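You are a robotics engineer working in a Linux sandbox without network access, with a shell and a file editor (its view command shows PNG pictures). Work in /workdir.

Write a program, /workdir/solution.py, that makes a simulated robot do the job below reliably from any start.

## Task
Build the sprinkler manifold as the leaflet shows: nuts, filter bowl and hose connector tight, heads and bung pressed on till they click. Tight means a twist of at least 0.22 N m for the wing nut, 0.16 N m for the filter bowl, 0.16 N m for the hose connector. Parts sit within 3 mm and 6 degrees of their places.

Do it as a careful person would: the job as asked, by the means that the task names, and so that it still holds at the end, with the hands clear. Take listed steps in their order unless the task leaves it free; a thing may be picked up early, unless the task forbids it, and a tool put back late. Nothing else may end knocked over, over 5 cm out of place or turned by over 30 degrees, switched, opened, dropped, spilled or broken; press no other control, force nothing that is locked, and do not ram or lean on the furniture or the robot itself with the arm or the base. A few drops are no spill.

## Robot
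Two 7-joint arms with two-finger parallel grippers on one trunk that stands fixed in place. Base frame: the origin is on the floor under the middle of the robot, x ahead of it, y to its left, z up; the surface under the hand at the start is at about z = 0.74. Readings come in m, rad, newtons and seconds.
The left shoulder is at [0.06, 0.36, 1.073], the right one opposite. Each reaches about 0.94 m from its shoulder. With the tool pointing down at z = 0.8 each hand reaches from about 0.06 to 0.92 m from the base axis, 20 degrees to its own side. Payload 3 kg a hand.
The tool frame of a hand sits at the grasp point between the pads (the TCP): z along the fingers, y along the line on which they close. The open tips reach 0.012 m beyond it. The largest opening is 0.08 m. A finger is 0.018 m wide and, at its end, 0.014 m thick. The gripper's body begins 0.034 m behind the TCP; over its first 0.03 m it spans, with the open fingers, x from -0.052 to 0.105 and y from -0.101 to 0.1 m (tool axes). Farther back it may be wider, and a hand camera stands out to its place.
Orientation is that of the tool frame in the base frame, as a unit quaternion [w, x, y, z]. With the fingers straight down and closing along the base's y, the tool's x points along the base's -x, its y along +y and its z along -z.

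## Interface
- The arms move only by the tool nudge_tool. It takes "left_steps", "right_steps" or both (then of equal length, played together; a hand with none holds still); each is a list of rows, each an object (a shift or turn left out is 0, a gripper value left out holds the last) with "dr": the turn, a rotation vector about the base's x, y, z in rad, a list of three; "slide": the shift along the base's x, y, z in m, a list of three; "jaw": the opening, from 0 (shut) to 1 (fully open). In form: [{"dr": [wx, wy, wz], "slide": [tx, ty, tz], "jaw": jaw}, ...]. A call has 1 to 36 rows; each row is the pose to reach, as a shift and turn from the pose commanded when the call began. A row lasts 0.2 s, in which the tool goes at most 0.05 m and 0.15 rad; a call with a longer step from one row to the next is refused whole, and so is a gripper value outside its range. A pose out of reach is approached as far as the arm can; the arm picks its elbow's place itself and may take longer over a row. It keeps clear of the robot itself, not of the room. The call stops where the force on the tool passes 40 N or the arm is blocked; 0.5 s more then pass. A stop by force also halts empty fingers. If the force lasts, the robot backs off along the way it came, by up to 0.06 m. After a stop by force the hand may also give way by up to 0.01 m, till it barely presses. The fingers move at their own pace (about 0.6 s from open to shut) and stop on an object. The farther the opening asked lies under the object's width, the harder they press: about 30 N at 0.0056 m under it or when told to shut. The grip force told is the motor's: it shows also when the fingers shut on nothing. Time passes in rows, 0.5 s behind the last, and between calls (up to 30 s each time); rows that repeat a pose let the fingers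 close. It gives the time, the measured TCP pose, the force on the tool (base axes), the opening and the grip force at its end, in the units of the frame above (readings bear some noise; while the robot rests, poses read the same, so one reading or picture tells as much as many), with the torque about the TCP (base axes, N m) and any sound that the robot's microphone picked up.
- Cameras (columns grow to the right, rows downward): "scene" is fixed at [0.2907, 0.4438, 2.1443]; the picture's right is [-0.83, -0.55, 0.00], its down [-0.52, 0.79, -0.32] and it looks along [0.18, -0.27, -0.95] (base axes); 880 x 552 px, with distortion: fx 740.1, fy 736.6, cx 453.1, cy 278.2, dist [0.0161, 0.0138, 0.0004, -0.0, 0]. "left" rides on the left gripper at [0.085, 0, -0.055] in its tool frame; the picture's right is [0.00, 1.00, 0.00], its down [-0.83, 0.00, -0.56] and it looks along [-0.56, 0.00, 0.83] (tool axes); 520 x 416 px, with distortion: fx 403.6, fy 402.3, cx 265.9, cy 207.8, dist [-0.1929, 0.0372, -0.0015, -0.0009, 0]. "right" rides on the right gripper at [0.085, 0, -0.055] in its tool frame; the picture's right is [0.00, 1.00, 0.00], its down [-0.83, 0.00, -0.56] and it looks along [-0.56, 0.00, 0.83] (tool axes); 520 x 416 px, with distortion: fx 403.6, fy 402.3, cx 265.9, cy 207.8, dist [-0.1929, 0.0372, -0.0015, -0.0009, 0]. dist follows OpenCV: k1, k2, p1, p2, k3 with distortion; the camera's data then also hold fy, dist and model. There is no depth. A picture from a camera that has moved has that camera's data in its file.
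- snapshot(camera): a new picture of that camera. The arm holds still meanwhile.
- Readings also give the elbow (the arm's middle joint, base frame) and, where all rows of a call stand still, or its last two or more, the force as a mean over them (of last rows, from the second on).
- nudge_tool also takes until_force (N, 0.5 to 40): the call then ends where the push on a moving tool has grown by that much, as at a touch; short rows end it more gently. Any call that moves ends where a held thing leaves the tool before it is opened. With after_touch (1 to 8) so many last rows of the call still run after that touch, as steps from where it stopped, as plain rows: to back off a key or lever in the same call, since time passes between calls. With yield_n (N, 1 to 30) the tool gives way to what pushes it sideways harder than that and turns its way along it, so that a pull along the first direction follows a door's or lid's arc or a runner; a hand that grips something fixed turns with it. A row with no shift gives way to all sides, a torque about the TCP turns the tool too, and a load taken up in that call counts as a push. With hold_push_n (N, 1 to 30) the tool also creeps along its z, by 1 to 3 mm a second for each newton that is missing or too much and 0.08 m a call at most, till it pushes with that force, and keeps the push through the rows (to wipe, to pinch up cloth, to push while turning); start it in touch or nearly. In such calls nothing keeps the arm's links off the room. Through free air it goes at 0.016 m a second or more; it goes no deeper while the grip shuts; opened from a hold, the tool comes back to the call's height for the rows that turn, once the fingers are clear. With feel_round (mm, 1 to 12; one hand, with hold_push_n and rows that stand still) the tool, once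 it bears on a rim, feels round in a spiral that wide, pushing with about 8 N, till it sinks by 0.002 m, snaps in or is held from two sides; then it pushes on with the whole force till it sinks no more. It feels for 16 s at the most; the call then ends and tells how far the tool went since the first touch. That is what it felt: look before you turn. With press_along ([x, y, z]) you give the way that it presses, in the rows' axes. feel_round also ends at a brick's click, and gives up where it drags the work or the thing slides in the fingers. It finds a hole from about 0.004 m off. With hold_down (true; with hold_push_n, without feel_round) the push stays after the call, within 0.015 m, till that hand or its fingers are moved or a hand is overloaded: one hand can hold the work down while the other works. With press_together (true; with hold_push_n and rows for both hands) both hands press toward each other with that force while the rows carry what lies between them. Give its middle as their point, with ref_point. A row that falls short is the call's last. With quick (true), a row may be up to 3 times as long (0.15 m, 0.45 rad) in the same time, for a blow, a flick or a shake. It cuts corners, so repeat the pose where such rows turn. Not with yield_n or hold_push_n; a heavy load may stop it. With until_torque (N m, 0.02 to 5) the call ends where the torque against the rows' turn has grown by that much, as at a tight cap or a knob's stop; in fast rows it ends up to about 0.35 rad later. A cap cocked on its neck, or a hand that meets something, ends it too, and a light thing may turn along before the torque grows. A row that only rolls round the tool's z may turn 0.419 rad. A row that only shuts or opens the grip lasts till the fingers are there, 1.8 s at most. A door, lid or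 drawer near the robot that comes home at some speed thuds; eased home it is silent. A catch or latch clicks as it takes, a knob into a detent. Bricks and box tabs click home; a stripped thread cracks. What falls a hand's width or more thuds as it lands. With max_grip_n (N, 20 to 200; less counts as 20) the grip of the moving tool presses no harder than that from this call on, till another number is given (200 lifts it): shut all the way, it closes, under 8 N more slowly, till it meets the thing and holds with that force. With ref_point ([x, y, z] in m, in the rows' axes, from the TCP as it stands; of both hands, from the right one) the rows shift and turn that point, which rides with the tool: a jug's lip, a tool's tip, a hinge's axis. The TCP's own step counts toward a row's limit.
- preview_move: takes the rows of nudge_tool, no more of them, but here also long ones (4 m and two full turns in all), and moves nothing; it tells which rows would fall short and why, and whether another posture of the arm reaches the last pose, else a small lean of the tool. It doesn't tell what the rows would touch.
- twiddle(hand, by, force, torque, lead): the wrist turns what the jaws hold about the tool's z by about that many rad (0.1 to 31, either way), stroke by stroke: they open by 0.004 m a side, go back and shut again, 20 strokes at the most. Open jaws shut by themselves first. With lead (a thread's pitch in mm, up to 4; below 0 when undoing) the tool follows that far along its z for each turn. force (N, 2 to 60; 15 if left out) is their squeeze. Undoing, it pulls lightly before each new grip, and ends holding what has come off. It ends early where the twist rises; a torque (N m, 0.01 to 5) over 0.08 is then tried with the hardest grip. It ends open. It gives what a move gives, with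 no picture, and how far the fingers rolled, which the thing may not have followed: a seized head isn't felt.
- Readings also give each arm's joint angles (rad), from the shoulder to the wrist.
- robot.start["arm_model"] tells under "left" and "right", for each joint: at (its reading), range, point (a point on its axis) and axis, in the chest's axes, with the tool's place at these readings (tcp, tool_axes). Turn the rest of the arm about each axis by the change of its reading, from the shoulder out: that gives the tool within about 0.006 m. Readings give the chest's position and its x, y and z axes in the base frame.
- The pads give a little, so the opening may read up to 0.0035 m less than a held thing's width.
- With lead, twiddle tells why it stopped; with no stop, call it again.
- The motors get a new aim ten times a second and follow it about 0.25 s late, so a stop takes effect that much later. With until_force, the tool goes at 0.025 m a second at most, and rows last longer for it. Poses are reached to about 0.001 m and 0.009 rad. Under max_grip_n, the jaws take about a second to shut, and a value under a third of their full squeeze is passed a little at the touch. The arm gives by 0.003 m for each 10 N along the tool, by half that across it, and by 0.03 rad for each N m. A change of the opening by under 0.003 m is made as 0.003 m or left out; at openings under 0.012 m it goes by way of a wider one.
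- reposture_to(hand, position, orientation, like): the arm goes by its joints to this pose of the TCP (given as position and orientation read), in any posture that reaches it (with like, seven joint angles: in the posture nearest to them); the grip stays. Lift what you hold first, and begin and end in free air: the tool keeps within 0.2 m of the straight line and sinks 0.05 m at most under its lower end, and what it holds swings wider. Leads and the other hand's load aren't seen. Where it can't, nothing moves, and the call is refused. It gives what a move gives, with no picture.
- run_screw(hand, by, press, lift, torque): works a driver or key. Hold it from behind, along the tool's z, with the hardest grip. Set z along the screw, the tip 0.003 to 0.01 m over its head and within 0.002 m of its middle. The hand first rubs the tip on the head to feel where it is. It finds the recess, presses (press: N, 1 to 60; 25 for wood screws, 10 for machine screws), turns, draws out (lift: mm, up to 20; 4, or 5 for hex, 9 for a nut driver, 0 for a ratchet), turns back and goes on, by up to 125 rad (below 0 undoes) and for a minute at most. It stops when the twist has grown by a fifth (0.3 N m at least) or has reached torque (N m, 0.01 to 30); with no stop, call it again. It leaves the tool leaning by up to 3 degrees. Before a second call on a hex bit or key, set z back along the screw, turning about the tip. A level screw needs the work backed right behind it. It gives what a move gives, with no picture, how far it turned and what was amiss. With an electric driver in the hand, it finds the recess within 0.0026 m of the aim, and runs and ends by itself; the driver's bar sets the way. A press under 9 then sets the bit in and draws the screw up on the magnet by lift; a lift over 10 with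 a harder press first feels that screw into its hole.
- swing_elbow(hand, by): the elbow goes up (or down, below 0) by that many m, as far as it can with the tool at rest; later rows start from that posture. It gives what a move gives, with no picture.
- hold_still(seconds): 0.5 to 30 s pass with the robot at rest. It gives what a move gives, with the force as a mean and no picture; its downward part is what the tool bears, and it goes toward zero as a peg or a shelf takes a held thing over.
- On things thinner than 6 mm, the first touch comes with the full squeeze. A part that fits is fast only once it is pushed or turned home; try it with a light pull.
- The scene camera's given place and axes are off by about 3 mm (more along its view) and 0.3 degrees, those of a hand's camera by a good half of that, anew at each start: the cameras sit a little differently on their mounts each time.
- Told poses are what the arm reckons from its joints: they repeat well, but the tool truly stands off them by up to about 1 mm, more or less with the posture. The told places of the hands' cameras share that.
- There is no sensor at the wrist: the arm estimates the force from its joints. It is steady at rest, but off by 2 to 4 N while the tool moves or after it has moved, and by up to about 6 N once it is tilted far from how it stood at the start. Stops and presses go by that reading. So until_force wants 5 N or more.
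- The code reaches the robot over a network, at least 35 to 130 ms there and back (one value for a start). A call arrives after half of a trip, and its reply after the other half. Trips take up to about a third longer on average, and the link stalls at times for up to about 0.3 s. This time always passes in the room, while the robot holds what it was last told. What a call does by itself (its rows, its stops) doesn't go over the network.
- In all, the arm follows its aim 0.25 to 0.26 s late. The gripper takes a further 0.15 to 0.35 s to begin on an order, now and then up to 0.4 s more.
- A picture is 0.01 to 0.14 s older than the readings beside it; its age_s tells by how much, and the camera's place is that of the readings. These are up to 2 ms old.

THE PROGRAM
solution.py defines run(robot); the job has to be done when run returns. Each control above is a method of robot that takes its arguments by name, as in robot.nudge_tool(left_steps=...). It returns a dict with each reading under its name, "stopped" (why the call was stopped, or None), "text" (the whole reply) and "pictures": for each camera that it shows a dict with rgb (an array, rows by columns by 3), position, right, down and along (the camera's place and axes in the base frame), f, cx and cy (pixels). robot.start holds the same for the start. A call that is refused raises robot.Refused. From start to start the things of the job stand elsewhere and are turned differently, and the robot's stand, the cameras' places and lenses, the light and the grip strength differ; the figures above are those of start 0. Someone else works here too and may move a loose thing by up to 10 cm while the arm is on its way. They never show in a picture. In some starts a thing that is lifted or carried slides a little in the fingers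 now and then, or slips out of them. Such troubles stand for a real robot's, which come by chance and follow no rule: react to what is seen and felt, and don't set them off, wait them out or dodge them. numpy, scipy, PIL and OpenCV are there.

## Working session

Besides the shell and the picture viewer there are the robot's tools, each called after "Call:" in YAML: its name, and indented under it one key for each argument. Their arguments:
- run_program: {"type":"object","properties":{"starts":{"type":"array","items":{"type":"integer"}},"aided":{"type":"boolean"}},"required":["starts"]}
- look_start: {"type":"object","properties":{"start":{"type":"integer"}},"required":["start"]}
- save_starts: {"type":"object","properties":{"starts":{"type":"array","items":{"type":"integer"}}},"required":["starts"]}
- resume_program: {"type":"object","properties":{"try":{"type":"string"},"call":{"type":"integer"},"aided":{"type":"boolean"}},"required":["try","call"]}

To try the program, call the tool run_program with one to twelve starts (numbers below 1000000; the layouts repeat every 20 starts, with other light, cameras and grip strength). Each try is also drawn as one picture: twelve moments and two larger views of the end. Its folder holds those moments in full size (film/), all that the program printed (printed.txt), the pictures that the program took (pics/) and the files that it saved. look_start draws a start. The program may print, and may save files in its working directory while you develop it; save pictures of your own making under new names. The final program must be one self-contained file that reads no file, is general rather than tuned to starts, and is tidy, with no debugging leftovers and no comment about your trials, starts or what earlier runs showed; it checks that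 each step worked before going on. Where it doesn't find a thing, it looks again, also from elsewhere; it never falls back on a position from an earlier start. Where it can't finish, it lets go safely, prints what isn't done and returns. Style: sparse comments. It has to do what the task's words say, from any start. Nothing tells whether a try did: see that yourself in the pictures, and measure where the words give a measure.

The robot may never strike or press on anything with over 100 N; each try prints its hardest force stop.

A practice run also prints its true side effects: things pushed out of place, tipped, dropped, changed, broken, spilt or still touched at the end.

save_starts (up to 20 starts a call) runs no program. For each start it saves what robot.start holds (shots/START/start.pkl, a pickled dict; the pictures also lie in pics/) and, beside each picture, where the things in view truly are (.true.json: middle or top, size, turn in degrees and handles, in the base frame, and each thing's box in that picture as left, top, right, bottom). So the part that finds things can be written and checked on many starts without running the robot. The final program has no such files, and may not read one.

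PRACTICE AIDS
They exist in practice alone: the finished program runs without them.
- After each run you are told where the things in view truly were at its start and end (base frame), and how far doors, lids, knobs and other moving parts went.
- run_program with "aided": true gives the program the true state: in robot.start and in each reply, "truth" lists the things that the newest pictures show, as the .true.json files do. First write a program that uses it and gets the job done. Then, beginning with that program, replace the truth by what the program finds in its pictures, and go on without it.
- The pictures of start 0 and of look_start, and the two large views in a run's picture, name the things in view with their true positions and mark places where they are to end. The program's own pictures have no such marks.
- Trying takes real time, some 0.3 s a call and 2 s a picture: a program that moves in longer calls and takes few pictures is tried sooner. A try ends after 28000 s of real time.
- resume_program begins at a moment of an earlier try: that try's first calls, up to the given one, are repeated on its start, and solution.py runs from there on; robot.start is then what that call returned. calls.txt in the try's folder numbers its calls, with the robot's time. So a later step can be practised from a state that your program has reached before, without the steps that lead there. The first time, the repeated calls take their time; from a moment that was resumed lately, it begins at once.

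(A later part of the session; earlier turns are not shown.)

```bash
cd /workdir && cat src/i_job.py
```

```text
# ---------------------------------------------------------------- the job

class Job:
    def __init__(self, robot):
        self.robot, self.bench = robot, Bench()
        self.arms = [Arm(robot, side) for side in ("left", "right")]
        self.stale = self.troubled = False

    def planner(self, part, *absent):
        return Planner(self.bench, self.arms, part, absent)

    # ---- moving and looking

    def travel(self, arm, goal, opening=None):
        for other in self.arms:
            if other is not arm:
                self.park(other)
        self.cross(arm, goal, opening)

    def cross(self, arm, goal, opening=None):
        if arm.contorted:
            self.untwist(arm)
        self.follow(arm, goal, opening)

    def follow(self, arm, goal, opening=None):
        things = self.bench.obstacles(*arm.load)
        stations = route(arm, goal, things, arm.opening if opening is None else opening)
        if opening is not None and stations[0][2] > arm.at[2] + 0.005 and arm.at[2] < MAT_Z + 0.2:
            arm.move(stations[0])
        arm.move(*stations, jaw=opening, step=0.03 if arm.part else 0.045)

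    def untwist(self, arm):
        """Takes an arm up into free air and brings its elbow back on top."""
        aloft = stance([0.62, 0.3 * arm.sign, 1.12], 0)
        note("  untwist", arm.side, arm.joints)  #DEV
        try:
            self.follow(arm, aloft)
        except Trouble:
            if arm.stopped != FELL_SHORT or arm.at[2] < aloft[2] - 0.08:
                raise
        arm.reposture(aloft)

    def park(self, arm):
        if not arm.parked:
            self.cross(arm, stance([0.6, 0.6 * arm.sign, 1.1], 0))
            arm.parked = True

    def look(self, arm):
        picture = self.robot.snapshot(camera=arm.side)["pictures"][arm.side]
        shot = Shot(picture, arm.mount, fingers(arm.pose, arm.opening))
        self.keep(arm, picture)  #DEV
        return self.bench.see(arm.side, shot)

    def look_down(self, arm, point, distance, yaw):
        for pitch in (-10, 0, 10, 20, 30):
            s = stance(point, yaw, pitch)
            s[:3] -= tool_axes(s) @ (CAMERA_AT + distance * CAMERA_ALONG)
            if arm.postures(s[None])[0][0] < 1:
                break
        if self.bench.slab.pose:
            self.travel(arm, s, 0.08)
        else:
            arm.move(s)
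        return self.look(arm)

    def look_at(self, thing, side):
        yaws = self.bench.frame.yaw + 90 + side * np.array([35, 15, 60, 85])
        view = viewpoint(self.arms, thing, self.bench.obstacles(thing), yaws)
        if not view:
            raise Trouble(f"no view of the {thing.name}")
        self.travel(*view, 0.08)
        return self.look(view[0])

    def overview(self, arm, places):
        frame = self.bench.frame
        return [self.look_down(arm, frame([-arm.sign * u, v, 0]), 0.44, frame.yaw + 90) for u, v in places]

    def overviews(self, places):
        return [shot for arm in sorted(self.arms, key=lambda arm: arm.parked) for shot in self.overview(arm, places)]

    def begin(self):
        bench = self.bench
        bench.slab.pose = bench.pipe.pose = None
        for distance, spread in ((0.55, 0.2), (0.62, 0.12), (0.5, 0.3)):
            shots = [self.look_down(arm, [0.68, spread * arm.sign, MAT_Z], distance, -12 * arm.sign)
                     for arm in self.arms]
            bench.find([bench.slab], shots)
            if bench.slab.pose:
                bench.frame = bench.slab.pose
                bench.find([bench.pipe], [bench.see(arm.side, shot) for arm, shot in zip(self.arms, shots)])
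                if bench.pipe.pose:
                    break
        else:
            raise Trouble("the slab and the pipe were not found")
        shots = []
        for arm in self.arms[::-1]:
            self.calibrate(arm)
            shots += self.overview(arm, OVERVIEWS[0])
        self.survey(shots)

    def calibrate(self, arm):
        bench = self.bench
        middle = bench.frame([-0.03 * arm.sign, -0.14, 0.175])
        middle[:2] -= unit(middle - arm.shoulder)[:2] * max(0, norm((middle - arm.shoulder)[:2]) - 0.76)
        for _ in range(3):
            shots = []
            for yaw in (-70, 70, 0):
                self.travel(arm, stance(middle, yaw * arm.sign))
                shots.append(self.look(arm))
            for thing in (bench.slab, bench.pipe):
                thing.pose = refit(thing, shots, bench.things(thing), 4, 1.5, (14, 6, 3))[0].pose
            mount, score = calibrate(shots, [bench.pipe, bench.slab])
            note(" calib", arm.side, mount.p * 1000, score)  #DEV
            if score > 0.52:
                arm.mount, bench.frame = mount, bench.slab.pose
                return
            bench.pipe.pose = None
            self.search([bench.pipe])
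        raise Trouble(f"the {arm.side} camera could not be checked")

    def survey(self, shots=None):
        """Looks the whole mat over and finds anew what is not where it was."""
        bench = self.bench
        shots = shots or self.overviews(OVERVIEWS[0])
        bench.shift(bench.lead.pose, bench.refind(bench.lead, shots))
        if bench.block.pose:
            bench.block.pose = bench.refind(bench.block, shots)
        bench.find([bench.block], shots)
        for part in bench.astray(shots):
            part.pose = None
        bench.find(bench.loose(), shots)
        self.stale = False
        note(" survey: missing", [p.name for p in bench.loose() if not p.pose], "weak", [(p.name, round(float(p.score), 2)) for p in bench.loose() if p.pose and getattr(p, "score", 1) < 0.62])  #DEV

    def search(self, wanted):
        for places in OVERVIEWS:
            self.survey(self.overviews(places))
            if all(thing.pose for thing in wanted):
                return
        raise Trouble(f"the {wanted[0].name} was not found")

    def inspect(self, part):
        """Makes sure from close by where a loose part is and how it lies."""
        bench = self.bench
        if not part.pose:
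            self.search([part])
        shots = [self.look_at(part, side) for side in (1, -1)]
        guesses = bench.guesses(part, shots, part.centre)
        if part.shape is NUT and not any(score > 0.52 for score, _ in guesses):
            guesses = bench.guesses(part, shots, part.centre, "dim")
        note(" inspect", part.name, [(round(float(s), 2), round(g.pose.tilt), round(g.pose.yaw), (bench.frame.inverse()(g.centre) * 1000).round().tolist()) for s, g in guesses[:2]])  #DEV
        guesses = [guess for score, guess in guesses if score > max(0.52, guesses[0][0] - 0.1)]
        unmoved, edges = refit(part, shots, bench.things(part))
        if not guesses: note("  unmoved", edges)  #DEV
        if not guesses and edges < 0.58:
            part.pose = None
            raise Trouble(f"the {part.name} is not where it was")
        part.pose = min(guesses, key=lambda guess: norm(guess.centre - part.centre), default=unmoved).pose
        if part.shape is BOWL and 1 < part.pose.tilt < 179:
            part.pose = right_way_round(part, shots, bench.things(part)).pose
        if bench.astray(shots) or bench.strangers(shots, part.centre):
            self.survey()
            if not part.pose:
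                raise Trouble(f"the {part.name} was moved")

    def track(self, shot, load=()):
        """Follows the slab, and the pipe on it, which may have shifted a little."""
        bench, lead = self.bench, self.bench.lead
        others = [*bench.things(lead, *load), *load]
        if shot.shows(lead, others)[1] < 0.15:
            return
        raised = lead is bench.pipe
        flat = lead.at(Pose([*lead.pose.p[:2], MAT_Z + SLAB_TOP * MM * raised], lead.pose.R))
        for slide, reach in ((1.5, (10, 4, 3)), (6, (40, 12, 4, 3))):
            twists = np.vstack([freedom((slide, slide, 0), (0, 0, slide / 3)), freedom((0, 0, 0.5 * raised))])
            pose, score = fit(flat, [shot], twists, others, reach)
            if score > 0.4:
                break
        if score < 0.35:
            self.stale = True
            raise Trouble(f"the {lead.name} is not where it was")
        if norm(pose.p - lead.pose.p) > MM or score < 0.5: note("  track", score, (pose.p - lead.pose.p) * 1000, pose.yaw - lead.pose.yaw)  #DEV
        bench.shift(lead.pose, pose)

    # ---- picking and placing

    def pick(self, part, move):
        grasp, arm, bench = move.grasp, move.grasp.arm, self.bench
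        note(" move", part.name, arm.side, *["%d/%d" % (s[3], round(s[4:] @ level(s[3])[:2])) for s in (grasp.stance, move.place)], move.merit, move.final, round(move.landing.tilt))  #DEV
        hover = 0.04 + (part.shape.height - grasp.point[2]) * (part.pose.tilt < 1)
        self.travel(arm, moved(grasp.stance, hover * UP), grasp.width + 9 * MM)
        shot = self.look(arm)
        others = bench.things(part)
        seen, score = refit(part, [shot], others, 1, 2, (12, 4, 3), 0.6)
        note("  hover", score, shot.shows(seen, others), (seen.centre - part.centre) * 1000)  #DEV
        if score < (0.3 if shot.shows(seen, others)[0] > 0.15 else 0.6) or norm(seen.centre - part.centre) > 0.006:
            raise Trouble(f"the {part.name} is not where it was")
        s = moved(grasp.stance, seen.pose(grasp.point) - part.pose(grasp.point))
        s = reaching(seen.pose(grasp.point), tool_pose(s).inverse()(seen.pose(grasp.point)),
                     s[3] + wrap(seen.pose.yaw - part.pose.yaw), s[4:] @ level(s[3])[:2])
        part.pose = seen.pose
        arm.move(np.r_[s[:2], arm.at[2], s[3:]])
        if arm.move(s, step=0.005, until_force=11) and arm.at[2] > s[2] + 0.002:
            raise Trouble(f"the hand met something over the {part.name}")
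        if part.toppled:
            arm.rise(-0.006, step=0.001, until_force=6)
        arm.touching = True
        soft = part.shape is GROMMET
        arm.jaws(0, max_grip_n=21 if part.shape is SCREEN else 45)
        if not (0.0085 if soft or grasp.rough else grasp.width - 0.0045) < arm.opening < grasp.width + 0.003:
            raise Trouble(f"the {part.name} is not in the grip ({arm.opening / MM:.1f} mm)")
        hold = arm.pose.inverse() * part.pose
        hold = hold.shifted([0, -hold(grasp.point)[1], 0])
        grasp.shape = part.shape.squeezed(hold.R[1], arm.opening / grasp.width) if soft else part.shape
        held = part.at(arm.pose * hold, grasp.shape)
        held, grasp.score = refit(held, [self.look(arm)], others, 0.5, 0.3, (6, 3, 3), 0.3)
        part.pose = held.pose
        arm.part, arm.hold, arm.grasp, arm.touching = part, arm.pose.inverse() * part.pose, grasp, False
        note("  picked", grasp.score, arm.opening * 1000, (arm.hold.p - grasp.hold.p) * 1000)  #DEV

    def check_hold(self, arm, shot, pushed=False):
        """Sees whether the held part has slid or swung in the fingers."""
        part, = arm.load
        others = self.bench.things(part)
        swing = hinged(freedom(spin=(0.2, 3 if pushed else 0.4, 0.2), axes=arm.pose.R), part, arm.grasp.point)
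        firm = np.vstack([freedom((0.4, 0.4, 0.3), axes=arm.pose.R), swing])
        loose = np.vstack([freedom((3, 0, 3), (0, 5, 0), arm.pose.R), freedom((0, 0.4, 0), axes=arm.pose.R)])
        steady = fit(part, [shot], firm, others, (3, 3, 3))
        slid = fit(part, [shot], loose, others, (20, 8, 3, 3))
        pose, score = slid if steady[1] < min(slid[1] - 0.08, arm.grasp.score - 0.1) else steady
        arm.grasp.score = max(arm.grasp.score, score)
        note("  hold", steady[1], (steady[0].p - part.pose.p) @ arm.pose.R * 1000, slid[1], (slid[0].p - part.pose.p) @ arm.pose.R * 1000, np.degrees(rotvec(slid[0].R @ part.pose.R.T) @ arm.pose.R)[1], shot.shows(part.at(pose), others))  #DEV
        if score < 0.35 or shot.shows(part.at(pose), others)[0] < 0.12:
            raise Trouble(f"the {part.name} does not sit right in the hand")
        arm.hold = arm.pose.inverse() * pose

    def set_down(self, arm, place):
        part = arm.part
        self.travel(arm, moved(place, 0.014 * UP))
        touched = arm.move(moved(place, -0.008 * UP), step=0.0015, until_force=6)
        pose = arm.pose * arm.hold
        note("  set down", touched, (part.at(pose).bottom - MAT_Z) * 1000)  #DEV
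        arm.let_go(arm.grasp.width + 7 * MM)
        part.pose = settled(part.at(pose)).pose
        arm.rise(0.04)

    def over_seat(self, arm, height):
        """The stance that holds the part upright, its foot at a height over its seat."""
        goal, held = self.bench.goal(arm.part), arm.pose * arm.hold
        right = np.cross(held.axis, UP) if held.tilt > 1.5 else np.zeros(3)
        if arm.part.shape is PIPE:
            right = right + np.radians(wrap(goal.yaw - held.yaw)) * UP
        R = turn(right) @ (arm.pose.R if right.any() else tool_axes(arm.at))
        point = [0, LUG_Y * MM, 0] if arm.part.shape is PIPE else np.zeros(3)
        return stance_of(Pose(goal(point) + height * UP - R @ arm.hold(point), R), arm.at[3])

    def sight(self, part, shot, load):
        """Looks closely at the stud or the riser that a part goes onto."""
        bench = self.bench
        if part.shape is NUT:
            off, score = bench.stud(part, shot, load)
            note("  stud", score, off * 1000)  #DEV
            bench.slab.pose = bench.slab.pose.shifted(off * (score > 0.4))
        elif part.shape is HEAD:
            riser = bench.under(part)
            pose, score = fit(riser, [shot], leaning(riser), bench.things(riser, part) + load, (12, 4, 3))
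            note("  riser", score, pose.axis * 57.3)  #DEV
            riser.pose = pose if score > 0.3 else riser.pose

    def aim(self, arm, height, pushed):
        """Looks from a little higher up and returns the stance that holds the part at a height over its seat."""
        for _ in range(4):
            shot = self.look(arm)
            self.check_hold(arm, shot, pushed)
            self.track(shot, arm.load)
            self.sight(arm.part, shot, arm.load)
            s = self.over_seat(arm, height)
            if norm((s - arm.at)[:2]) < 0.004 and norm((s - arm.at)[3:]) < 3:
                return s
            arm.move(moved(s, 0.008 * UP), step=0.004)
        raise Trouble(f"the {arm.part.name} does not line up")

    def push_in(self, arm, start):
        """Lowers the held part, pushing harder as long as it goes on in; returns whether it went in."""
        part = arm.part
        rim = part.rim - part.seat[2]
        arm.snapped = False
        for force, least in PUSHES:
            arm.move(moved(start, -(rim + 0.01 + force * GIVE) * UP), step=0.001, until_force=force)
            sunk = self.bench.goal(part).p[2] + rim - (arm.pose * arm.hold).p[2]
            note("  push", force, "%.1f/%.0f" % (sunk * 1000, rim * 1000), (arm.pose.p - start[:3])[:2] * 1000)  #DEV
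            if not part.push:
                return sunk > (4 if part.shape is NUT else 2.5) * MM or part.shape is BOWL
            buckled = part.is_riser and norm(arm.pose.p[:2] - start[:2]) > 4 * MM
< truncated lines 295-313 >
...tep=0.004)
            arm.touching = False
        else:
            raise Trouble(f"the {part.name} does not go in")
        part.pose, part.mounted = arm.pose * arm.hold, True
        arm.let_go(arm.grasp.width + 6 * MM)
        arm.rise(0.035)
        part.home = arm.snapped
        return arm

    def choose(self, part):
        """Among parts that are alike, gives this one the place of the handiest."""
        kin = [other for other in self.bench.loose()
               if other.pose and other.shape is part.shape and other.colour == part.colour]
        if len(kin) > 1:
            moves = [self.planner(other).next_move(other.pose, False) for other in kin]
            kin = [kin[np.argmax([move.merit if move else -np.inf for move in moves])]]
        for other in kin:
            part.pose, other.pose = other.pose, part.pose

    def bring(self, part):
        """Takes a part to its seat, setting it down on the way where it has to be turned or handed over."""
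        self.choose(part)
        for _ in range(8):
            self.inspect(part)
            move = self.planned(part, [partial(Planner.next_move, pose=part.pose), Planner.fetching])
            if move:
                self.pick(part, move)
                if move.final:
                    return self.insert(move.grasp.arm, move.place)
                self.set_down(move.grasp.arm, move.place)
        raise Trouble(f"the {part.name} could not be brought to its place")

    def make_room(self, part, plan, *absent):
        """Moves aside a loose part that stands in the way of a plan, if there is one."""
        places = np.array([part.centre, self.bench.goal(part).p])
        others = [other for other in self.bench.loose() if other.pose and other is not part]
        others.sort(key=lambda other: norm(other.centre - places).min() + 0.05 * (other.pose.tilt > 1))

        def helpful(other, group):
            for move in islice(self.planner(other).clearings(places), 6):
                if plan(Planner(self.bench, self.arms, part, (*group, *absent), [settled(other.at(move.landing))])):
                    return move

        enough = []
        for group in (group for count in (1, 2, 3) for group in combinations(others[:5], count)):
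            if not any(fewer < set(group) for fewer in enough) and plan(self.planner(part, *group, *absent)):
                enough.append(set(group))
                for other in (other for other in group if helpful(other, group)):
                    self.inspect(other)
                    move = helpful(other, group)
                    if move:
                        self.pick(other, move)
                        self.set_down(move.grasp.arm, move.place)
                        return True
        return False

    def planned(self, part, plans, *absent):
        """What the first workable plan gives; None if something had first to be moved out of its way."""
        for plan in plans:
            planner = self.planner(part, *absent)
            found = plan(planner)
            if found or self.make_room(part, plan, *absent):
                return found
            if LOG: note("  strained")  #DEV
            planner.most_strain = 1.25
            found = plan(planner)
            if found:
                return found
        raise Trouble(f"there is no room to handle the {part.name}")

    def with_room(self, part, plan, *absent):
        for _ in range(4):
            found = self.planned(part, [plan], *absent)
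            if found:
                return found
        raise Trouble(f"there is no room to fasten the {part.name}")

    # ---- fastening

    def seated(self, part, shot):
        """The pose in which a shot shows a part on its seat, if it does."""
        bench = self.bench
        if part is not bench.pipe:
            self.track(shot)
        if part.shape is HEAD:
            bench.under(part).pose = bench.goal(bench.under(part))
        goal, others = bench.goal(part), bench.things(part)
        yaws = part.pose.yaw + np.arange(0, 180, 20) if part.shape is NUT else [goal.yaw]
        play, spin = {PIPE: (1, 0.5), NUT: (0.3, 6), HEAD: (0.5, 0)}.get(part.shape, (0.3, 0))
        twists = np.vstack([freedom((0, 0, 2), (0, 0, spin)), leaning(part.at(goal)), freedom((play, play, 0))])
        fits = [fit(part.at(Pose(goal.p + lift * MM * UP, about_z(yaw))), [shot], twists, others, (9, 3, 3))
                for lift in (0, 3, 6, 10) for yaw in yaws]
        pose, score = max(fits, key=lambda pair: pair[1])
        coloured = shot.shows(part.at(pose), others)[0] > 0.15 or (part.shape is NUT and score > 0.55)
        note("  seen", score, shot.shows(part.at(pose), others)[0], (pose.p - goal.p) * 1000, pose.yaw, pose.tilt)  #DEV
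        if score > 0.4 and coloured and (part is not bench.pipe or bench.on_studs(shot)):
            return pose

    def height_of(self, part, arm=None):
        """Looks how far a mounted part stands over its seat: from where an arm is, then from either side."""
        pose = arm and self.seated(part, self.look(arm))
        if not pose:
            back = arm and (arm, arm.at, arm.opening)
            pose = self.seated(part, self.look_at(part, 1)) or self.seated(part, self.look_at(part, -1))
            if not pose:
                part.pose, part.mounted, self.stale = None, False, True
                raise Trouble(f"the {part.name} is not in its place")
            if back:
                self.travel(*back)
        above = pose.p[2] - self.bench.goal(part).p[2]
        part.pose = pose.shifted(-above * UP * (above < 1.8 * MM))
        return above

    def press(self, part):
        """Presses a part home with the finger tips, no harder than it takes."""
        arm, s = self.with_room(part, Planner.pressing)
        off = part.pose([0, 0, part.shape.height]) - self.bench.goal(part)([0, 0, part.shape.height])
        s[:2] += off[:2]
        self.travel(arm, moved(s, (max(0, off[2]) + 0.004) * UP), 0)
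        arm.touching, arm.snapped = True, False
        for force, _ in PUSHES[1 + part.clicks:]:
            arm.move(moved(s, -(0.004 + force * GIVE) * UP), step=0.001, until_force=force)
            note("  pressed", force, (arm.pose.p[2] - s[2]) * 1000)  #DEV
            part.home = arm.pose.p[2] < s[2] + 0.4 * MM and not part.clicks
            if part.home or arm.snapped:
                break
        arm.touching = False
        arm.rise(0.035)
        part.home |= arm.snapped
        arm.jaws(0.04)
        return arm

    def push_again(self, part):
        """Takes a grommet by its flange once more and pushes it on into its port."""
        grasp = max(self.with_room(part, partial(Planner.grasps, pose=part.pose)), key=lambda grasp: grasp.merit)
        arm, s = grasp.arm, moved(grasp.stance, MM * UP)
        self.travel(arm, moved(s, 0.02 * UP), grasp.width + 9 * MM)
        if arm.move(s, step=0.005, until_force=11):
            raise Trouble(f"the hand met something at the {part.name}")
        arm.touching = True
        arm.jaws(0, max_grip_n=45)
        home = moved(s, (self.bench.goal(part).p[2] - part.pose.p[2]) * UP)
        for force, _ in PUSHES[1:]:
            arm.move(moved(home, -(0.004 + force * GIVE) * UP), step=0.001, until_force=force)
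            note("  pressed", force, (arm.pose.p[2] - home[2]) * 1000, arm.opening * 1000)  #DEV
            if arm.pose.p[2] < home[2] - MM:
                break
        arm.let_go(grasp.width + 6 * MM)
        arm.rise(0.035)
        return arm

    def screw(self, part):
        arm, stances, first, last, width = self.with_room(part, Planner.gripping_stroke)
        opening = width + 7 * MM
        note(" screw", arm.side, stances.keywords, first, last)  #DEV
        self.travel(arm, moved(stances(first), 0.04 * UP), opening)
        self.track(self.look(arm))
        shift = self.bench.goal(part).p - tool_pose(stances(first))(stances.args[1])
        shift[2] = 0
        if arm.move(moved(stances(first), shift), step=0.005, until_force=11):
            raise Trouble(f"the hand met something at the {part.name}")
        turned = stops = 0
        while stops < 2 and turned < 6 * 360:
            arm.touching = True
            arm.jaws(0, max_grip_n=32)
            if abs(arm.opening - width) > 0.004:
                raise Trouble(f"the {part.name} is not in the grip")
            yaws = np.linspace(first, last, int((first - last) / (3 if stops else 6)) + 2)[1:]
            stopped = arm.move(*moved(stances(yaws), shift), until_torque=0.4)
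            stops = stops + 1 if stopped and (not stops or first - arm.at[3] < 35) else int(stopped)
            turned += first - arm.at[3]
            if stopped or turned > 700: note("  turned", turned, stopped, arm.torque[2], arm.force, arm.opening * 1000)  #DEV
            arm.let_go(opening)
            if stops < 2:
                arm.move(*moved(stances(np.linspace(arm.at[3], first, int((first - arm.at[3]) / 7) + 2)), shift))
        arm.rise(0.04)
        if stops < 2:
            raise Trouble(f"the {part.name} does not come tight")
        return arm

    def spin(self, part):
        """Runs a wing nut down between the finger tips, half a turn at a time."""
        arm, stances, first, last = self.with_room(part, Planner.fork_stroke, self.bench.slab, self.bench.pipe)
        note(" spin", arm.side, stances.keywords, first, last)  #DEV
        middle = (first + last) / 2
        self.travel(arm, moved(stances(middle), 0.035 * UP), 0.04)
        above = self.height_of(part, arm)
        shift = self.bench.goal(part).p - tool_pose(stances(middle))([0, 0, 10 * MM])
        shift[2] = 0
        arm.jaws(FORK_GAP)
        wings, stops, tight_at = part.pose.yaw + 90, 0, None
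        for _ in range(30):
            yaw = first - (first - wings) % 180
            yaw += 180 * (yaw < last + 40)
            s = moved(stances(yaw), shift)
            arm.move(moved(np.r_[s[:3], arm.at[3], s[4:]], (above + 0.013) * UP))
            arm.roll(yaw)
            if not arm.move(moved(s, (above + 0.002) * UP), step=0.004, until_force=7):
                arm.move(moved(s, -0.004 * UP), step=0.001, until_force=6)
            touch = arm.pose.p[2] - s[2]
            if touch > above + 0.004:
                arm.rise(0.025)
                arm.jaws(0.04)
                raise Trouble(f"the fingers did not find the {part.name}'s wings")
            arm.touching, above = True, touch
            s[2] += touch + 0.3 * MM
            while stops < 2 and arm.at[3] > last + 1:
                stopped = arm.move(np.r_[s[:3], last, s[4:]], angle=3 if stops else 7.4, until_torque=0.4)
                note("  fork", yaw, touch * 1000, arm.at[3], stopped, arm.torque @ arm.pose.axis, arm.force)  #DEV
                same_place = stops and abs(wrap(arm.at[3] - tight_at, 180)) < 20
                stops = stops + 1 if stopped and same_place else int(stopped)
                tight_at = arm.at[3]
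                arm.move(np.r_[s[:3], arm.at[3] + (24 if stopped else 17), s[4:]])
                if not stopped:
                    break
            wings = arm.at[3]
            arm.touching = False
            if stops == 2:
                arm.rise(0.035)
                arm.jaws(0.04)
                return arm
        arm.rise(0.035)
        raise Trouble(f"the {part.name} does not come tight")

    def fasten(self, part, arm):
        if part.shape is NUT:
            arm = self.spin(part)
        elif part.shape in (BOWL, CONNECTOR):
            self.height_of(part, arm)
            arm = self.screw(part)
        elif part.push:
            for _ in range(3):
                if (self.height_of(part, arm) < 1.4 * MM and not part.clicks) or part.home:
                    return
                arm = self.push_again(part) if part.shape is GROMMET else self.press(part)
        if self.height_of(part, arm) > 1.8 * MM and not part.home:
            raise Trouble(f"the {part.name} is not right down")

    # ---- mishaps

    def put_aside(self, arm):
        arm.touching = False
        arm.rise(0.03)
        grasp, planner = replace(arm.grasp, hold=arm.hold), self.planner(arm.part)
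        for tilt in (0, arm.part.pose.tilt):
            moves = [planner.setting_down([grasp], spot, tilt) for spot in planner.spots(arm.pose.p)[:24]]
            if any(moves):
                return self.set_down(arm, max(filter(None, moves), key=lambda move: move.merit).place)
        return self.set_down(arm, arm.grasp.stance)

    def recover(self):
        """Frees the hands; a part that has slipped out over its seat may have fallen into it."""
        for arm in self.arms:
            part = arm.part
            if part and SLIPPED not in arm.stopped and arm.opening > 0.008:
                self.put_aside(arm)
            elif part:
                goal = self.bench.goal(part)
                part.mounted = bool(norm(((arm.pose * arm.hold).p - goal.p)[:2]) < 0.008)
                part.pose, self.stale = goal if part.mounted else None, not part.mounted
            if arm.part or arm.touching:
                arm.let_go(max(arm.opening, arm.grasp.width if arm.part else 0) + 0.008)
            if arm.at[2] < MAT_Z + 0.22 and arm.stopped != FELL_SHORT:
                arm.rise(0.03)

    def attempt(self, step, tries):
        """Repeats a step till it works, with the hands freed in between."""
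        for _ in range(tries):
            try:
                if self.troubled:
                    self.troubled = False
                    self.recover()
                step()
                return True
            except (Trouble, self.robot.Refused) as trouble:
                print(trouble)
                note("!!", trouble, "call", self.robot.n)  #DEV
                self.troubled = True
                self.bench.snags += [arm.at for arm in self.arms if not arm.parked]
        return False

    def mount(self, part):
        if self.stale:
            self.survey()
        if part.mounted:
            self.height_of(part)
        self.fasten(part, None if part.mounted else self.bring(part))
        part.done, self.bench.snags = True, []

    def build(self):
        if self.bench.slab.pose or self.attempt(self.begin, 2):  #DEVLINE if self.attempt(self.begin, 2):
            for part in self.bench.parts:
                if part.done: continue  #DEV
                self.checkpoint(part)  #DEV
                if not self.attempt(partial(self.mount, part), 8):
                    break
        for arm in self.arms:
            self.attempt(partial(self.park, arm), 3)


def run(robot):
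    job = Job(robot)
    job = dev_hook(job)  #DEV
    job.build()
    note("END", job.robot.n, max(a.reply["t"] for a in job.arms))  #DEV
    undone = [part.name for part in job.bench.parts if not part.done]
    if undone:
        print("Not done:", ", ".join(undone))
    for part in job.bench.parts:
        if part.done and part.clicks and not part.home:
            print(f"The {part.name} is pressed down, but no click was heard.")
```

```bash
cd /workdir && cat src/a_base.py src/g_arm.py src/f_room.py
```

```text
"""Builds the sprinkler manifold in the order of its leaflet."""
from dataclasses import dataclass, replace
from functools import cached_property, partial
from itertools import combinations, islice, product

import cv2
import numpy as np
from scipy.ndimage import gaussian_filter1d
from scipy.spatial import ConvexHull
from scipy.spatial.transform import Rotation

MM = 0.001
UP = np.array([0.0, 0.0, 1.0])
DOWNWARD = np.diag([-1.0, 1.0, -1.0])
TABLE_Z, MAT_Z = 0.740, 0.752
CAMERA_AT = np.array([0.085, 0.0, -0.055])
CAMERA_ALONG = np.array([-0.56, 0.0, 0.83])
SEARCH = [(0, 0), (-1, 0), (1, 0), (-2, 0), (2, 0), (-0.5, 0.9), (0.5, -0.9), (1, 0.9), (-1, -0.9), (-3, 0), (3, 0)]
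OVERVIEWS = [((0.17, -0.04), (0.4, -0.03)), ((0.02, -0.1), (0.25, -0.15)), ((0.05, 0.05), (0.3, 0.12), (0.52, 0))]
PUSHES = [(7, 0.3), (13, 2.8), (20, 5.3), (27, 6), (34, 6)]  # N, and the mm that a part must have sunk by then
GIVE = 0.6 * MM  # of the arm and the pads together, for each newton
WHITE = 256
SLIPPED, FELL_SHORT = "left the tool", "it fell short"
FORK_GAP, FORK_HEIGHT = 9.5 * MM, 11.5 * MM


class Trouble(Exception):
    """A step did not work out."""


def note(*a):  #DEV
    print(*[np.round(x, 2) if isinstance(x, (np.ndarray, float, tuple)) else x for x in a], file=LOG, flush=True)  #DEV
LOG = None  #DEV
np.set_printoptions(suppress=True, linewidth=250)  #DEV
# ---------------------------------------------------------------- geometry (metres and degrees)

def turn(vector):
    return Rotation.from_rotvec(vector).as_matrix()


def rotvec(matrix):
    return Rotation.from_matrix(matrix).as_rotvec()


def norm(v):
    return np.linalg.norm(v, axis=-1)


def unit(v):
    return v / np.maximum(norm(v), 1e-12)[..., None]


def wrap(degrees, period=360.0):
    return (degrees + period / 2) % period - period / 2


def heading(v):
    return np.degrees(np.arctan2(v[..., 1], v[..., 0]))


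def level(yaw):
    yaw = np.radians(yaw)
    return np.stack([np.cos(yaw), np.sin(yaw), 0 * yaw], -1)


def about_z(yaw):
    return turn(np.multiply.outer(np.radians(yaw), UP))


def attitude(yaw, tilt):
    """Axes whose z is tilted toward the yaw and whose y stays level."""
    return about_z(yaw) @ turn([0, np.radians(tilt), 0])


class Pose:
    def __init__(self, p=(0.0, 0.0, 0.0), R=np.eye(3)):
        self.p, self.R = np.array(p, float), np.array(R, float)

    def __call__(self, points):
        return np.asarray(points, float) @ self.R.T + self.p

    def __mul__(self, other):
        return Pose(self(other.p), self.R @ other.R)

    def inverse(self):
        return Pose(-self.p @ self.R, self.R.T)

    def shifted(self, by):
        return Pose(self.p + by, self.R)

    @property
    def axis(self):
        return self.R[:, 2]

    @property
    def yaw(self):
        return heading(self.R[:, 1]) - 90

    @property
    def tilt(self):
        return np.degrees(np.arccos(np.clip(self.R[2, 2], -1, 1)))


def stance(p, yaw, pitch=0.0):
    """A tool pose as x, y, z, unwrapped yaw and the level vector by which the fingers lean.

    A positive pitch points the fingers along the yaw and lowers the camera.
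    """
    yaw, pitch = np.broadcast_arrays(np.array(yaw, float), pitch)
    lean = level(yaw)[..., :2] * pitch[..., None]
    return np.concatenate([np.broadcast_to(p, yaw.shape + (3,)), yaw[..., None], lean], -1)


def tool_axes(s):
    return turn(np.radians(np.stack([s[..., 5], -s[..., 4], 0 * s[..., 3]], -1))) @ about_z(s[..., 3]) @ DOWNWARD


def tool_pose(s):
    return Pose(s[:3], tool_axes(s))


def moved(s, by):
    return s + np.r_[by, 0, 0, 0]


def reaching(point, pad, yaw, pitch):
    """Stances that bring a point of the tool to a point of the room."""
    s = stance(point, yaw, pitch)
    s[..., :3] -= tool_axes(s) @ pad
    return s


def between(stations, step, angle):
    """Stances from the first station (left out) through the others."""
    path = []
    for a, b in zip(stations, stations[1:]):
        way = b - a
        count = int(np.ceil(max(norm(way[:3]) / step, (abs(way[3]) + norm(way[4:])) / angle, 0.1) - 1e-6))
        path += [a + way * k / count for k in range(1, count + 1)]


# ---------------------------------------------------------------- arms

def stance_of(pose, near_yaw):
    lean = unit(pose.axis[:2]) * np.degrees(np.arccos(np.clip(-pose.R[2, 2], -1, 1)))
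    upright = turn(np.radians([-lean[1], lean[0], 0])) @ pose.R
    return np.array([*pose.p, near_yaw + wrap(heading(upright[:, 1]) - 90 - near_yaw), *lean])


class Arm:
    def __init__(self, robot, side):
        self.robot, self.side = robot, side
        self.sign = 1 if side == "left" else -1
        model = robot.start["arm_model"][side]
        chest = Pose(robot.start["chest position"], np.array(robot.start["chest axes"]).T)
        self.q0, self.limits = np.array(model["at"]), np.array(model["range"])
        self.points, self.axes = chest(model["point"]), unit(np.array(model["axis"]) @ chest.R.T)
        self.home = chest * Pose(model["tcp"], np.array(model["tool_axes"]).T)
        self.shoulder = self.points[0]
        self.mount = Pose()
        self.part = self.hold = self.grasp = None
        self.touching = self.parked = self.snapped = False
        self.read(robot.start)
        self.at, self.doubt = stance_of(self.pose, 0), 1.0

    def read(self, reply):
        w, x, y, z = reply[self.side + "_orientation"]
        self.pose = Pose(reply[self.side + "_position"], Rotation.from_quat([x, y, z, w]).as_matrix())
        self.opening = reply[self.side + "_opening"]
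        self.joints = np.array(reply[self.side + "_joint angles"])
        self.force = np.array(reply[self.side + "_force"])
        self.torque = np.array(reply[self.side + "_ft_torque"])  #DEV
        self.stopped = reply["stopped"] or ""
        self.snapped |= any(sound in str(reply.get("heard", "")) for sound in ("snap", "click"))
        self.reply = reply  #DEV
        if reply.get("heard"): note("   heard", reply["heard"], reply["t"])  #DEV

    @property
    def load(self):
        return [self.part.at(self.pose * self.hold, self.grasp.shape)] if self.part else []

    @property
    def contorted(self):
        """Whether the elbow has drifted sideways or the wrist has flipped."""
        return abs(self.joints[2]) > 1 - 0.4 * abs(self.joints[1]) or self.joints[5] < 0.1

    def bearing(self, p):
        return heading(np.asarray(p) - self.shoulder)

    def yaws(self, p, step, through=0.0):
        """The yaws within the wrist's range at a place."""
        middle = self.bearing(p) - 45 * self.sign
        yaws = through + step * np.arange(-720 // step, 720 // step)
        return yaws[np.abs(yaws - middle) < 165]

    def forward(self, q):
        n = len(q)
        R, t = np.tile(np.eye(3), (n, 1, 1)), np.zeros((n, 3))
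        points, axes = np.zeros((n, 7, 3)), np.zeros((n, 7, 3))
        for j in range(7):
            points[:, j], axes[:, j] = R @ self.points[j] + t, R @ self.axes[j]
            R = R @ turn(np.outer(q[:, j] - self.q0[j], self.axes[j]))
            t = points[:, j] - R @ self.points[j]
        return R @ self.home.p + t, R @ self.home.R, points, axes

    def solve(self, stances):
        """Elbow-up joint angles for each stance, the error that is left, and the joints' places and axes."""
        p, goal = stances[:, :3], tool_axes(stances)
        swing = self.bearing(p - 0.2 * goal[:, :, 2])
        q = np.tile([0.0, 0.5, 0.0, 1.7, 0.0, 0.9, 0.0], (len(p), 1))
        q[:, 0] = np.radians(swing) * self.axes[0, 2]
        q[:, 6] = np.radians(stances[:, 3] - swing) * np.sign(self.axes[6, 2])
        ease = np.array([1, 1, 0.15, 1, 1, 1, 1])
        for _ in range(20):
            tcp, R, points, axes = self.forward(q)
            error = np.hstack([p - tcp, 0.2 * rotvec(goal @ R.transpose(0, 2, 1))])
            J = np.concatenate([np.cross(axes, tcp[:, None] - points), 0.2 * axes], 2) * ease[:, None]
            step = (J @ np.linalg.solve(J.transpose(0, 2, 1) @ J + 2e-4 * np.eye(6), error[..., None]))[..., 0] * ease
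            q += step / np.maximum(1, np.abs(step).max(1, keepdims=True) / 0.4)
            q[:, 3] = np.maximum(q[:, 3], 0.55)
        return q, norm(error), points, axes

    def postures(self, stances):
        """How strained the arm is in each stance (over 1: too much), and points in its wrist."""
        q, error, points, axes = self.solve(stances)
        margin = np.minimum(q - self.limits[:, 0], self.limits[:, 1] - q).min(1)
        strain = np.max([error / MM, (0.5 - margin) / 0.36, (1.0 - q[:, 3]) / 0.3,
                         (0.75 - q[:, 5]) / 0.4, (np.abs(q[:, 4]) - 1.0) / 0.6], axis=0)
        flange, wrist, sideways = stances[:, :3] - 0.2 * tool_axes(stances)[:, :, 2], points[:, 5], 0.05 * axes[:, 5]
        return strain, np.stack([flange, wrist + sideways, wrist - sideways, 0.7 * wrist + 0.3 * points[:, 3]], 1)

    def send(self, path, jaw=None, **options):
        """Runs one call and returns the rest of the path, if it was cut short.

        Rows count from the commanded pose, which is tracked here and corrected by the readings.
        """
        turns = rotvec(tool_axes(path) @ tool_axes(self.at).T)
        rows = [{"slide": (s[:3] - self.at[:3]).tolist(), "dr": dr.tolist()} for s, dr in zip(path, turns)]
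        if jaw is not None:
            rows[0]["jaw"] = float(np.clip(jaw / 0.08, 0, 1))
        self.parked = False
        self.read(self.robot.nudge_tool(**{self.side + "_steps": rows}, **options))
        away = norm(path[:, :3] - self.pose.p) + np.abs(wrap(path[:, 3] - stance_of(self.pose, 0)[3])) * 2 * MM
        measured = stance_of(self.pose, path[away.argmin(), 3] if self.stopped else path[-1, 3])
        error = measured - path[-1]
        if not self.stopped and not self.touching and (norm(error[:3]) > 0.008 or norm(error[3:]) > 4):
            self.stopped = FELL_SHORT
        if self.stopped:
            self.at, self.doubt = measured, 1.0
        else:
            share = 0 if self.touching else self.doubt / (self.doubt + 1)
            self.at, self.doubt = path[-1] + share * error, self.doubt * (1 - share) + 0.03
        if SLIPPED in self.stopped and self.part:
            raise Trouble(f"the {self.part.name} slipped out of the hand")
        return path[away.argmin():]

    def move(self, *stations, jaw=None, step=0.03, angle=7.5, **options):
        """Goes through the stations; returns whether a touch or a twist that was asked for stopped it."""
        path, repeats = between([self.at, *stations], step, angle), 0
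        while len(path):
            rest, path = self.send(path[:36], jaw, **options), path[36:]
            if "limit" in self.stopped: note("  FORCE", self.stopped[20:90])  #DEV
            if "asked" in self.stopped or ("force" in self.stopped and "until_force" in options):
                return True
            lagging = self.stopped == FELL_SHORT and norm(self.force) < 14
            nearly = lagging and len(between([self.at, rest[-1]], 0.005, 3)) < 6
            if self.stopped: note("  STOP", self.stopped[:90], self.at, rest[-1], self.joints, self.force)  #DEV
            if (nearly or SLIPPED in self.stopped) and repeats < 2:
                path, repeats = between([self.at, *rest, *path], step, angle), repeats + 1
            elif self.stopped:
                raise Trouble(f"the {self.side} arm was stopped: {self.stopped}")
        return False

    def reposture(self, s):
        x, y, z, w = Rotation.from_matrix(tool_axes(s)).as_quat().tolist()
        like = self.solve(s[None])[0][0].tolist()
        self.read(self.robot.reposture_to(hand=self.side, position=s[:3].tolist(), orientation=[w, x, y, z], like=like))
        self.at, self.doubt = stance_of(self.pose, s[3]), 1.0

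    def rise(self, by, **options):
        return self.move(moved(self.at, by * UP), **options)

    def roll(self, yaw):
        self.move(np.r_[self.at[:3], yaw, self.at[4:]], angle=20)

    def jaws(self, opening, **options):
        self.send(self.at[None], opening, **options)

    def let_go(self, opening):
        self.part = self.hold = None
        self.jaws(opening)
        self.touching = False


# ---------------------------------------------------------------- room for the hand

class Relief:
    """Heights of things round a place, widened by each of some margins (mm)."""

    def __init__(self, things, centre, half=0.2, cell=MM, margins=(1, 2, 3, 5, 8)):
        self.origin, self.cell = np.array(centre[:2]) - half, cell
        count = int(2 * half / cell)
        top = np.zeros((count, count), np.float32)
        for thing in things:
            for piece, planes in zip(thing.shape.pieces, thing.shape.planes):
                cells = (thing.pose(piece)[:, :2] - self.origin) / cell
                (i, j), (k, m) = np.clip([cells.min(0) - 1, cells.max(0) + 2], 0, count).astype(int)
                xy = np.stack(np.mgrid[i:k, j:m], -1) * cell + self.origin
                normals = planes[:, :3] @ thing.pose.R.T
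                side = xy @ normals[:, :2].T + planes[:, 3] - normals @ thing.pose.p - norm(normals[:, :2]) * cell / 2
                rise = np.where(np.abs(normals[:, 2]) < 1e-6, 1e-6, normals[:, 2])
                upper, lower = (-side / rise)[..., rise > 0].min(-1), (-side / rise)[..., rise < 0].max(-1)
                upper = np.minimum(upper, thing.pose(piece)[:, 2].max())
                top[i:k, j:m] = np.maximum(top[i:k, j:m], np.where(upper >= lower, upper, 0))
        self.tops = {}
        for margin in margins:
            width = 2 * round(margin * MM / cell) + 1
            self.tops[margin] = cv2.dilate(top, cv2.getStructuringElement(cv2.MORPH_ELLIPSE, (width, width)))

    def gaps(self, points, margin):
        cells = ((points[..., :2] - self.origin) / self.cell + 0.5).astype(int).clip(0, len(self.tops[margin]) - 1)
        return (points[..., 2] - self.tops[margin][cells[..., 0], cells[..., 1]]).min(-1)

    def room(self, points, rise):
        """For each cloud of points the widest margin it keeps sideways; rise is the share kept below."""
        room, left = np.zeros(len(points)), np.arange(len(points))
        for margin in self.tops:
            left = left[self.gaps(points[left], margin) > (0.6 + rise * margin) * MM]
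            room[left] = margin
        return room


def overall_relief(things):
    return Relief(things, (0.7, 0), 0.8, 4 * MM, (12, 32, 64))


def placed(points, stances):
    axes = tool_axes(stances).transpose(0, 2, 1).astype(np.float32)
    return points.astype(np.float32) @ axes + stances[:, None, :3].astype(np.float32)


def finger_skin(opening):
    return np.vstack([finger.pose(FINGER.skin) for finger in fingers(Pose(), opening)])


def clears_palm(points):
    return not ((points[:, 2] < -33 * MM) & (np.abs(points[:, 0]) < 22 * MM)).any()


def pad_point(pitch, rise):
    """The middle of a pad at a height over its lowest corner, in the tool frame."""
    sin, cos = np.sin(np.radians(abs(pitch))) + 1e-6, np.cos(np.radians(pitch))
    rise = min(rise / MM, 9 * (sin + cos)) + 0.01
    inset = (min(18, rise / sin) + max(0, (rise - 18 * cos) / sin)) / 2
    return np.array([np.copysign(9 - inset, pitch) if inset < 9 else 0, 0, 12 - (rise - inset * sin) / cos]) * MM
```

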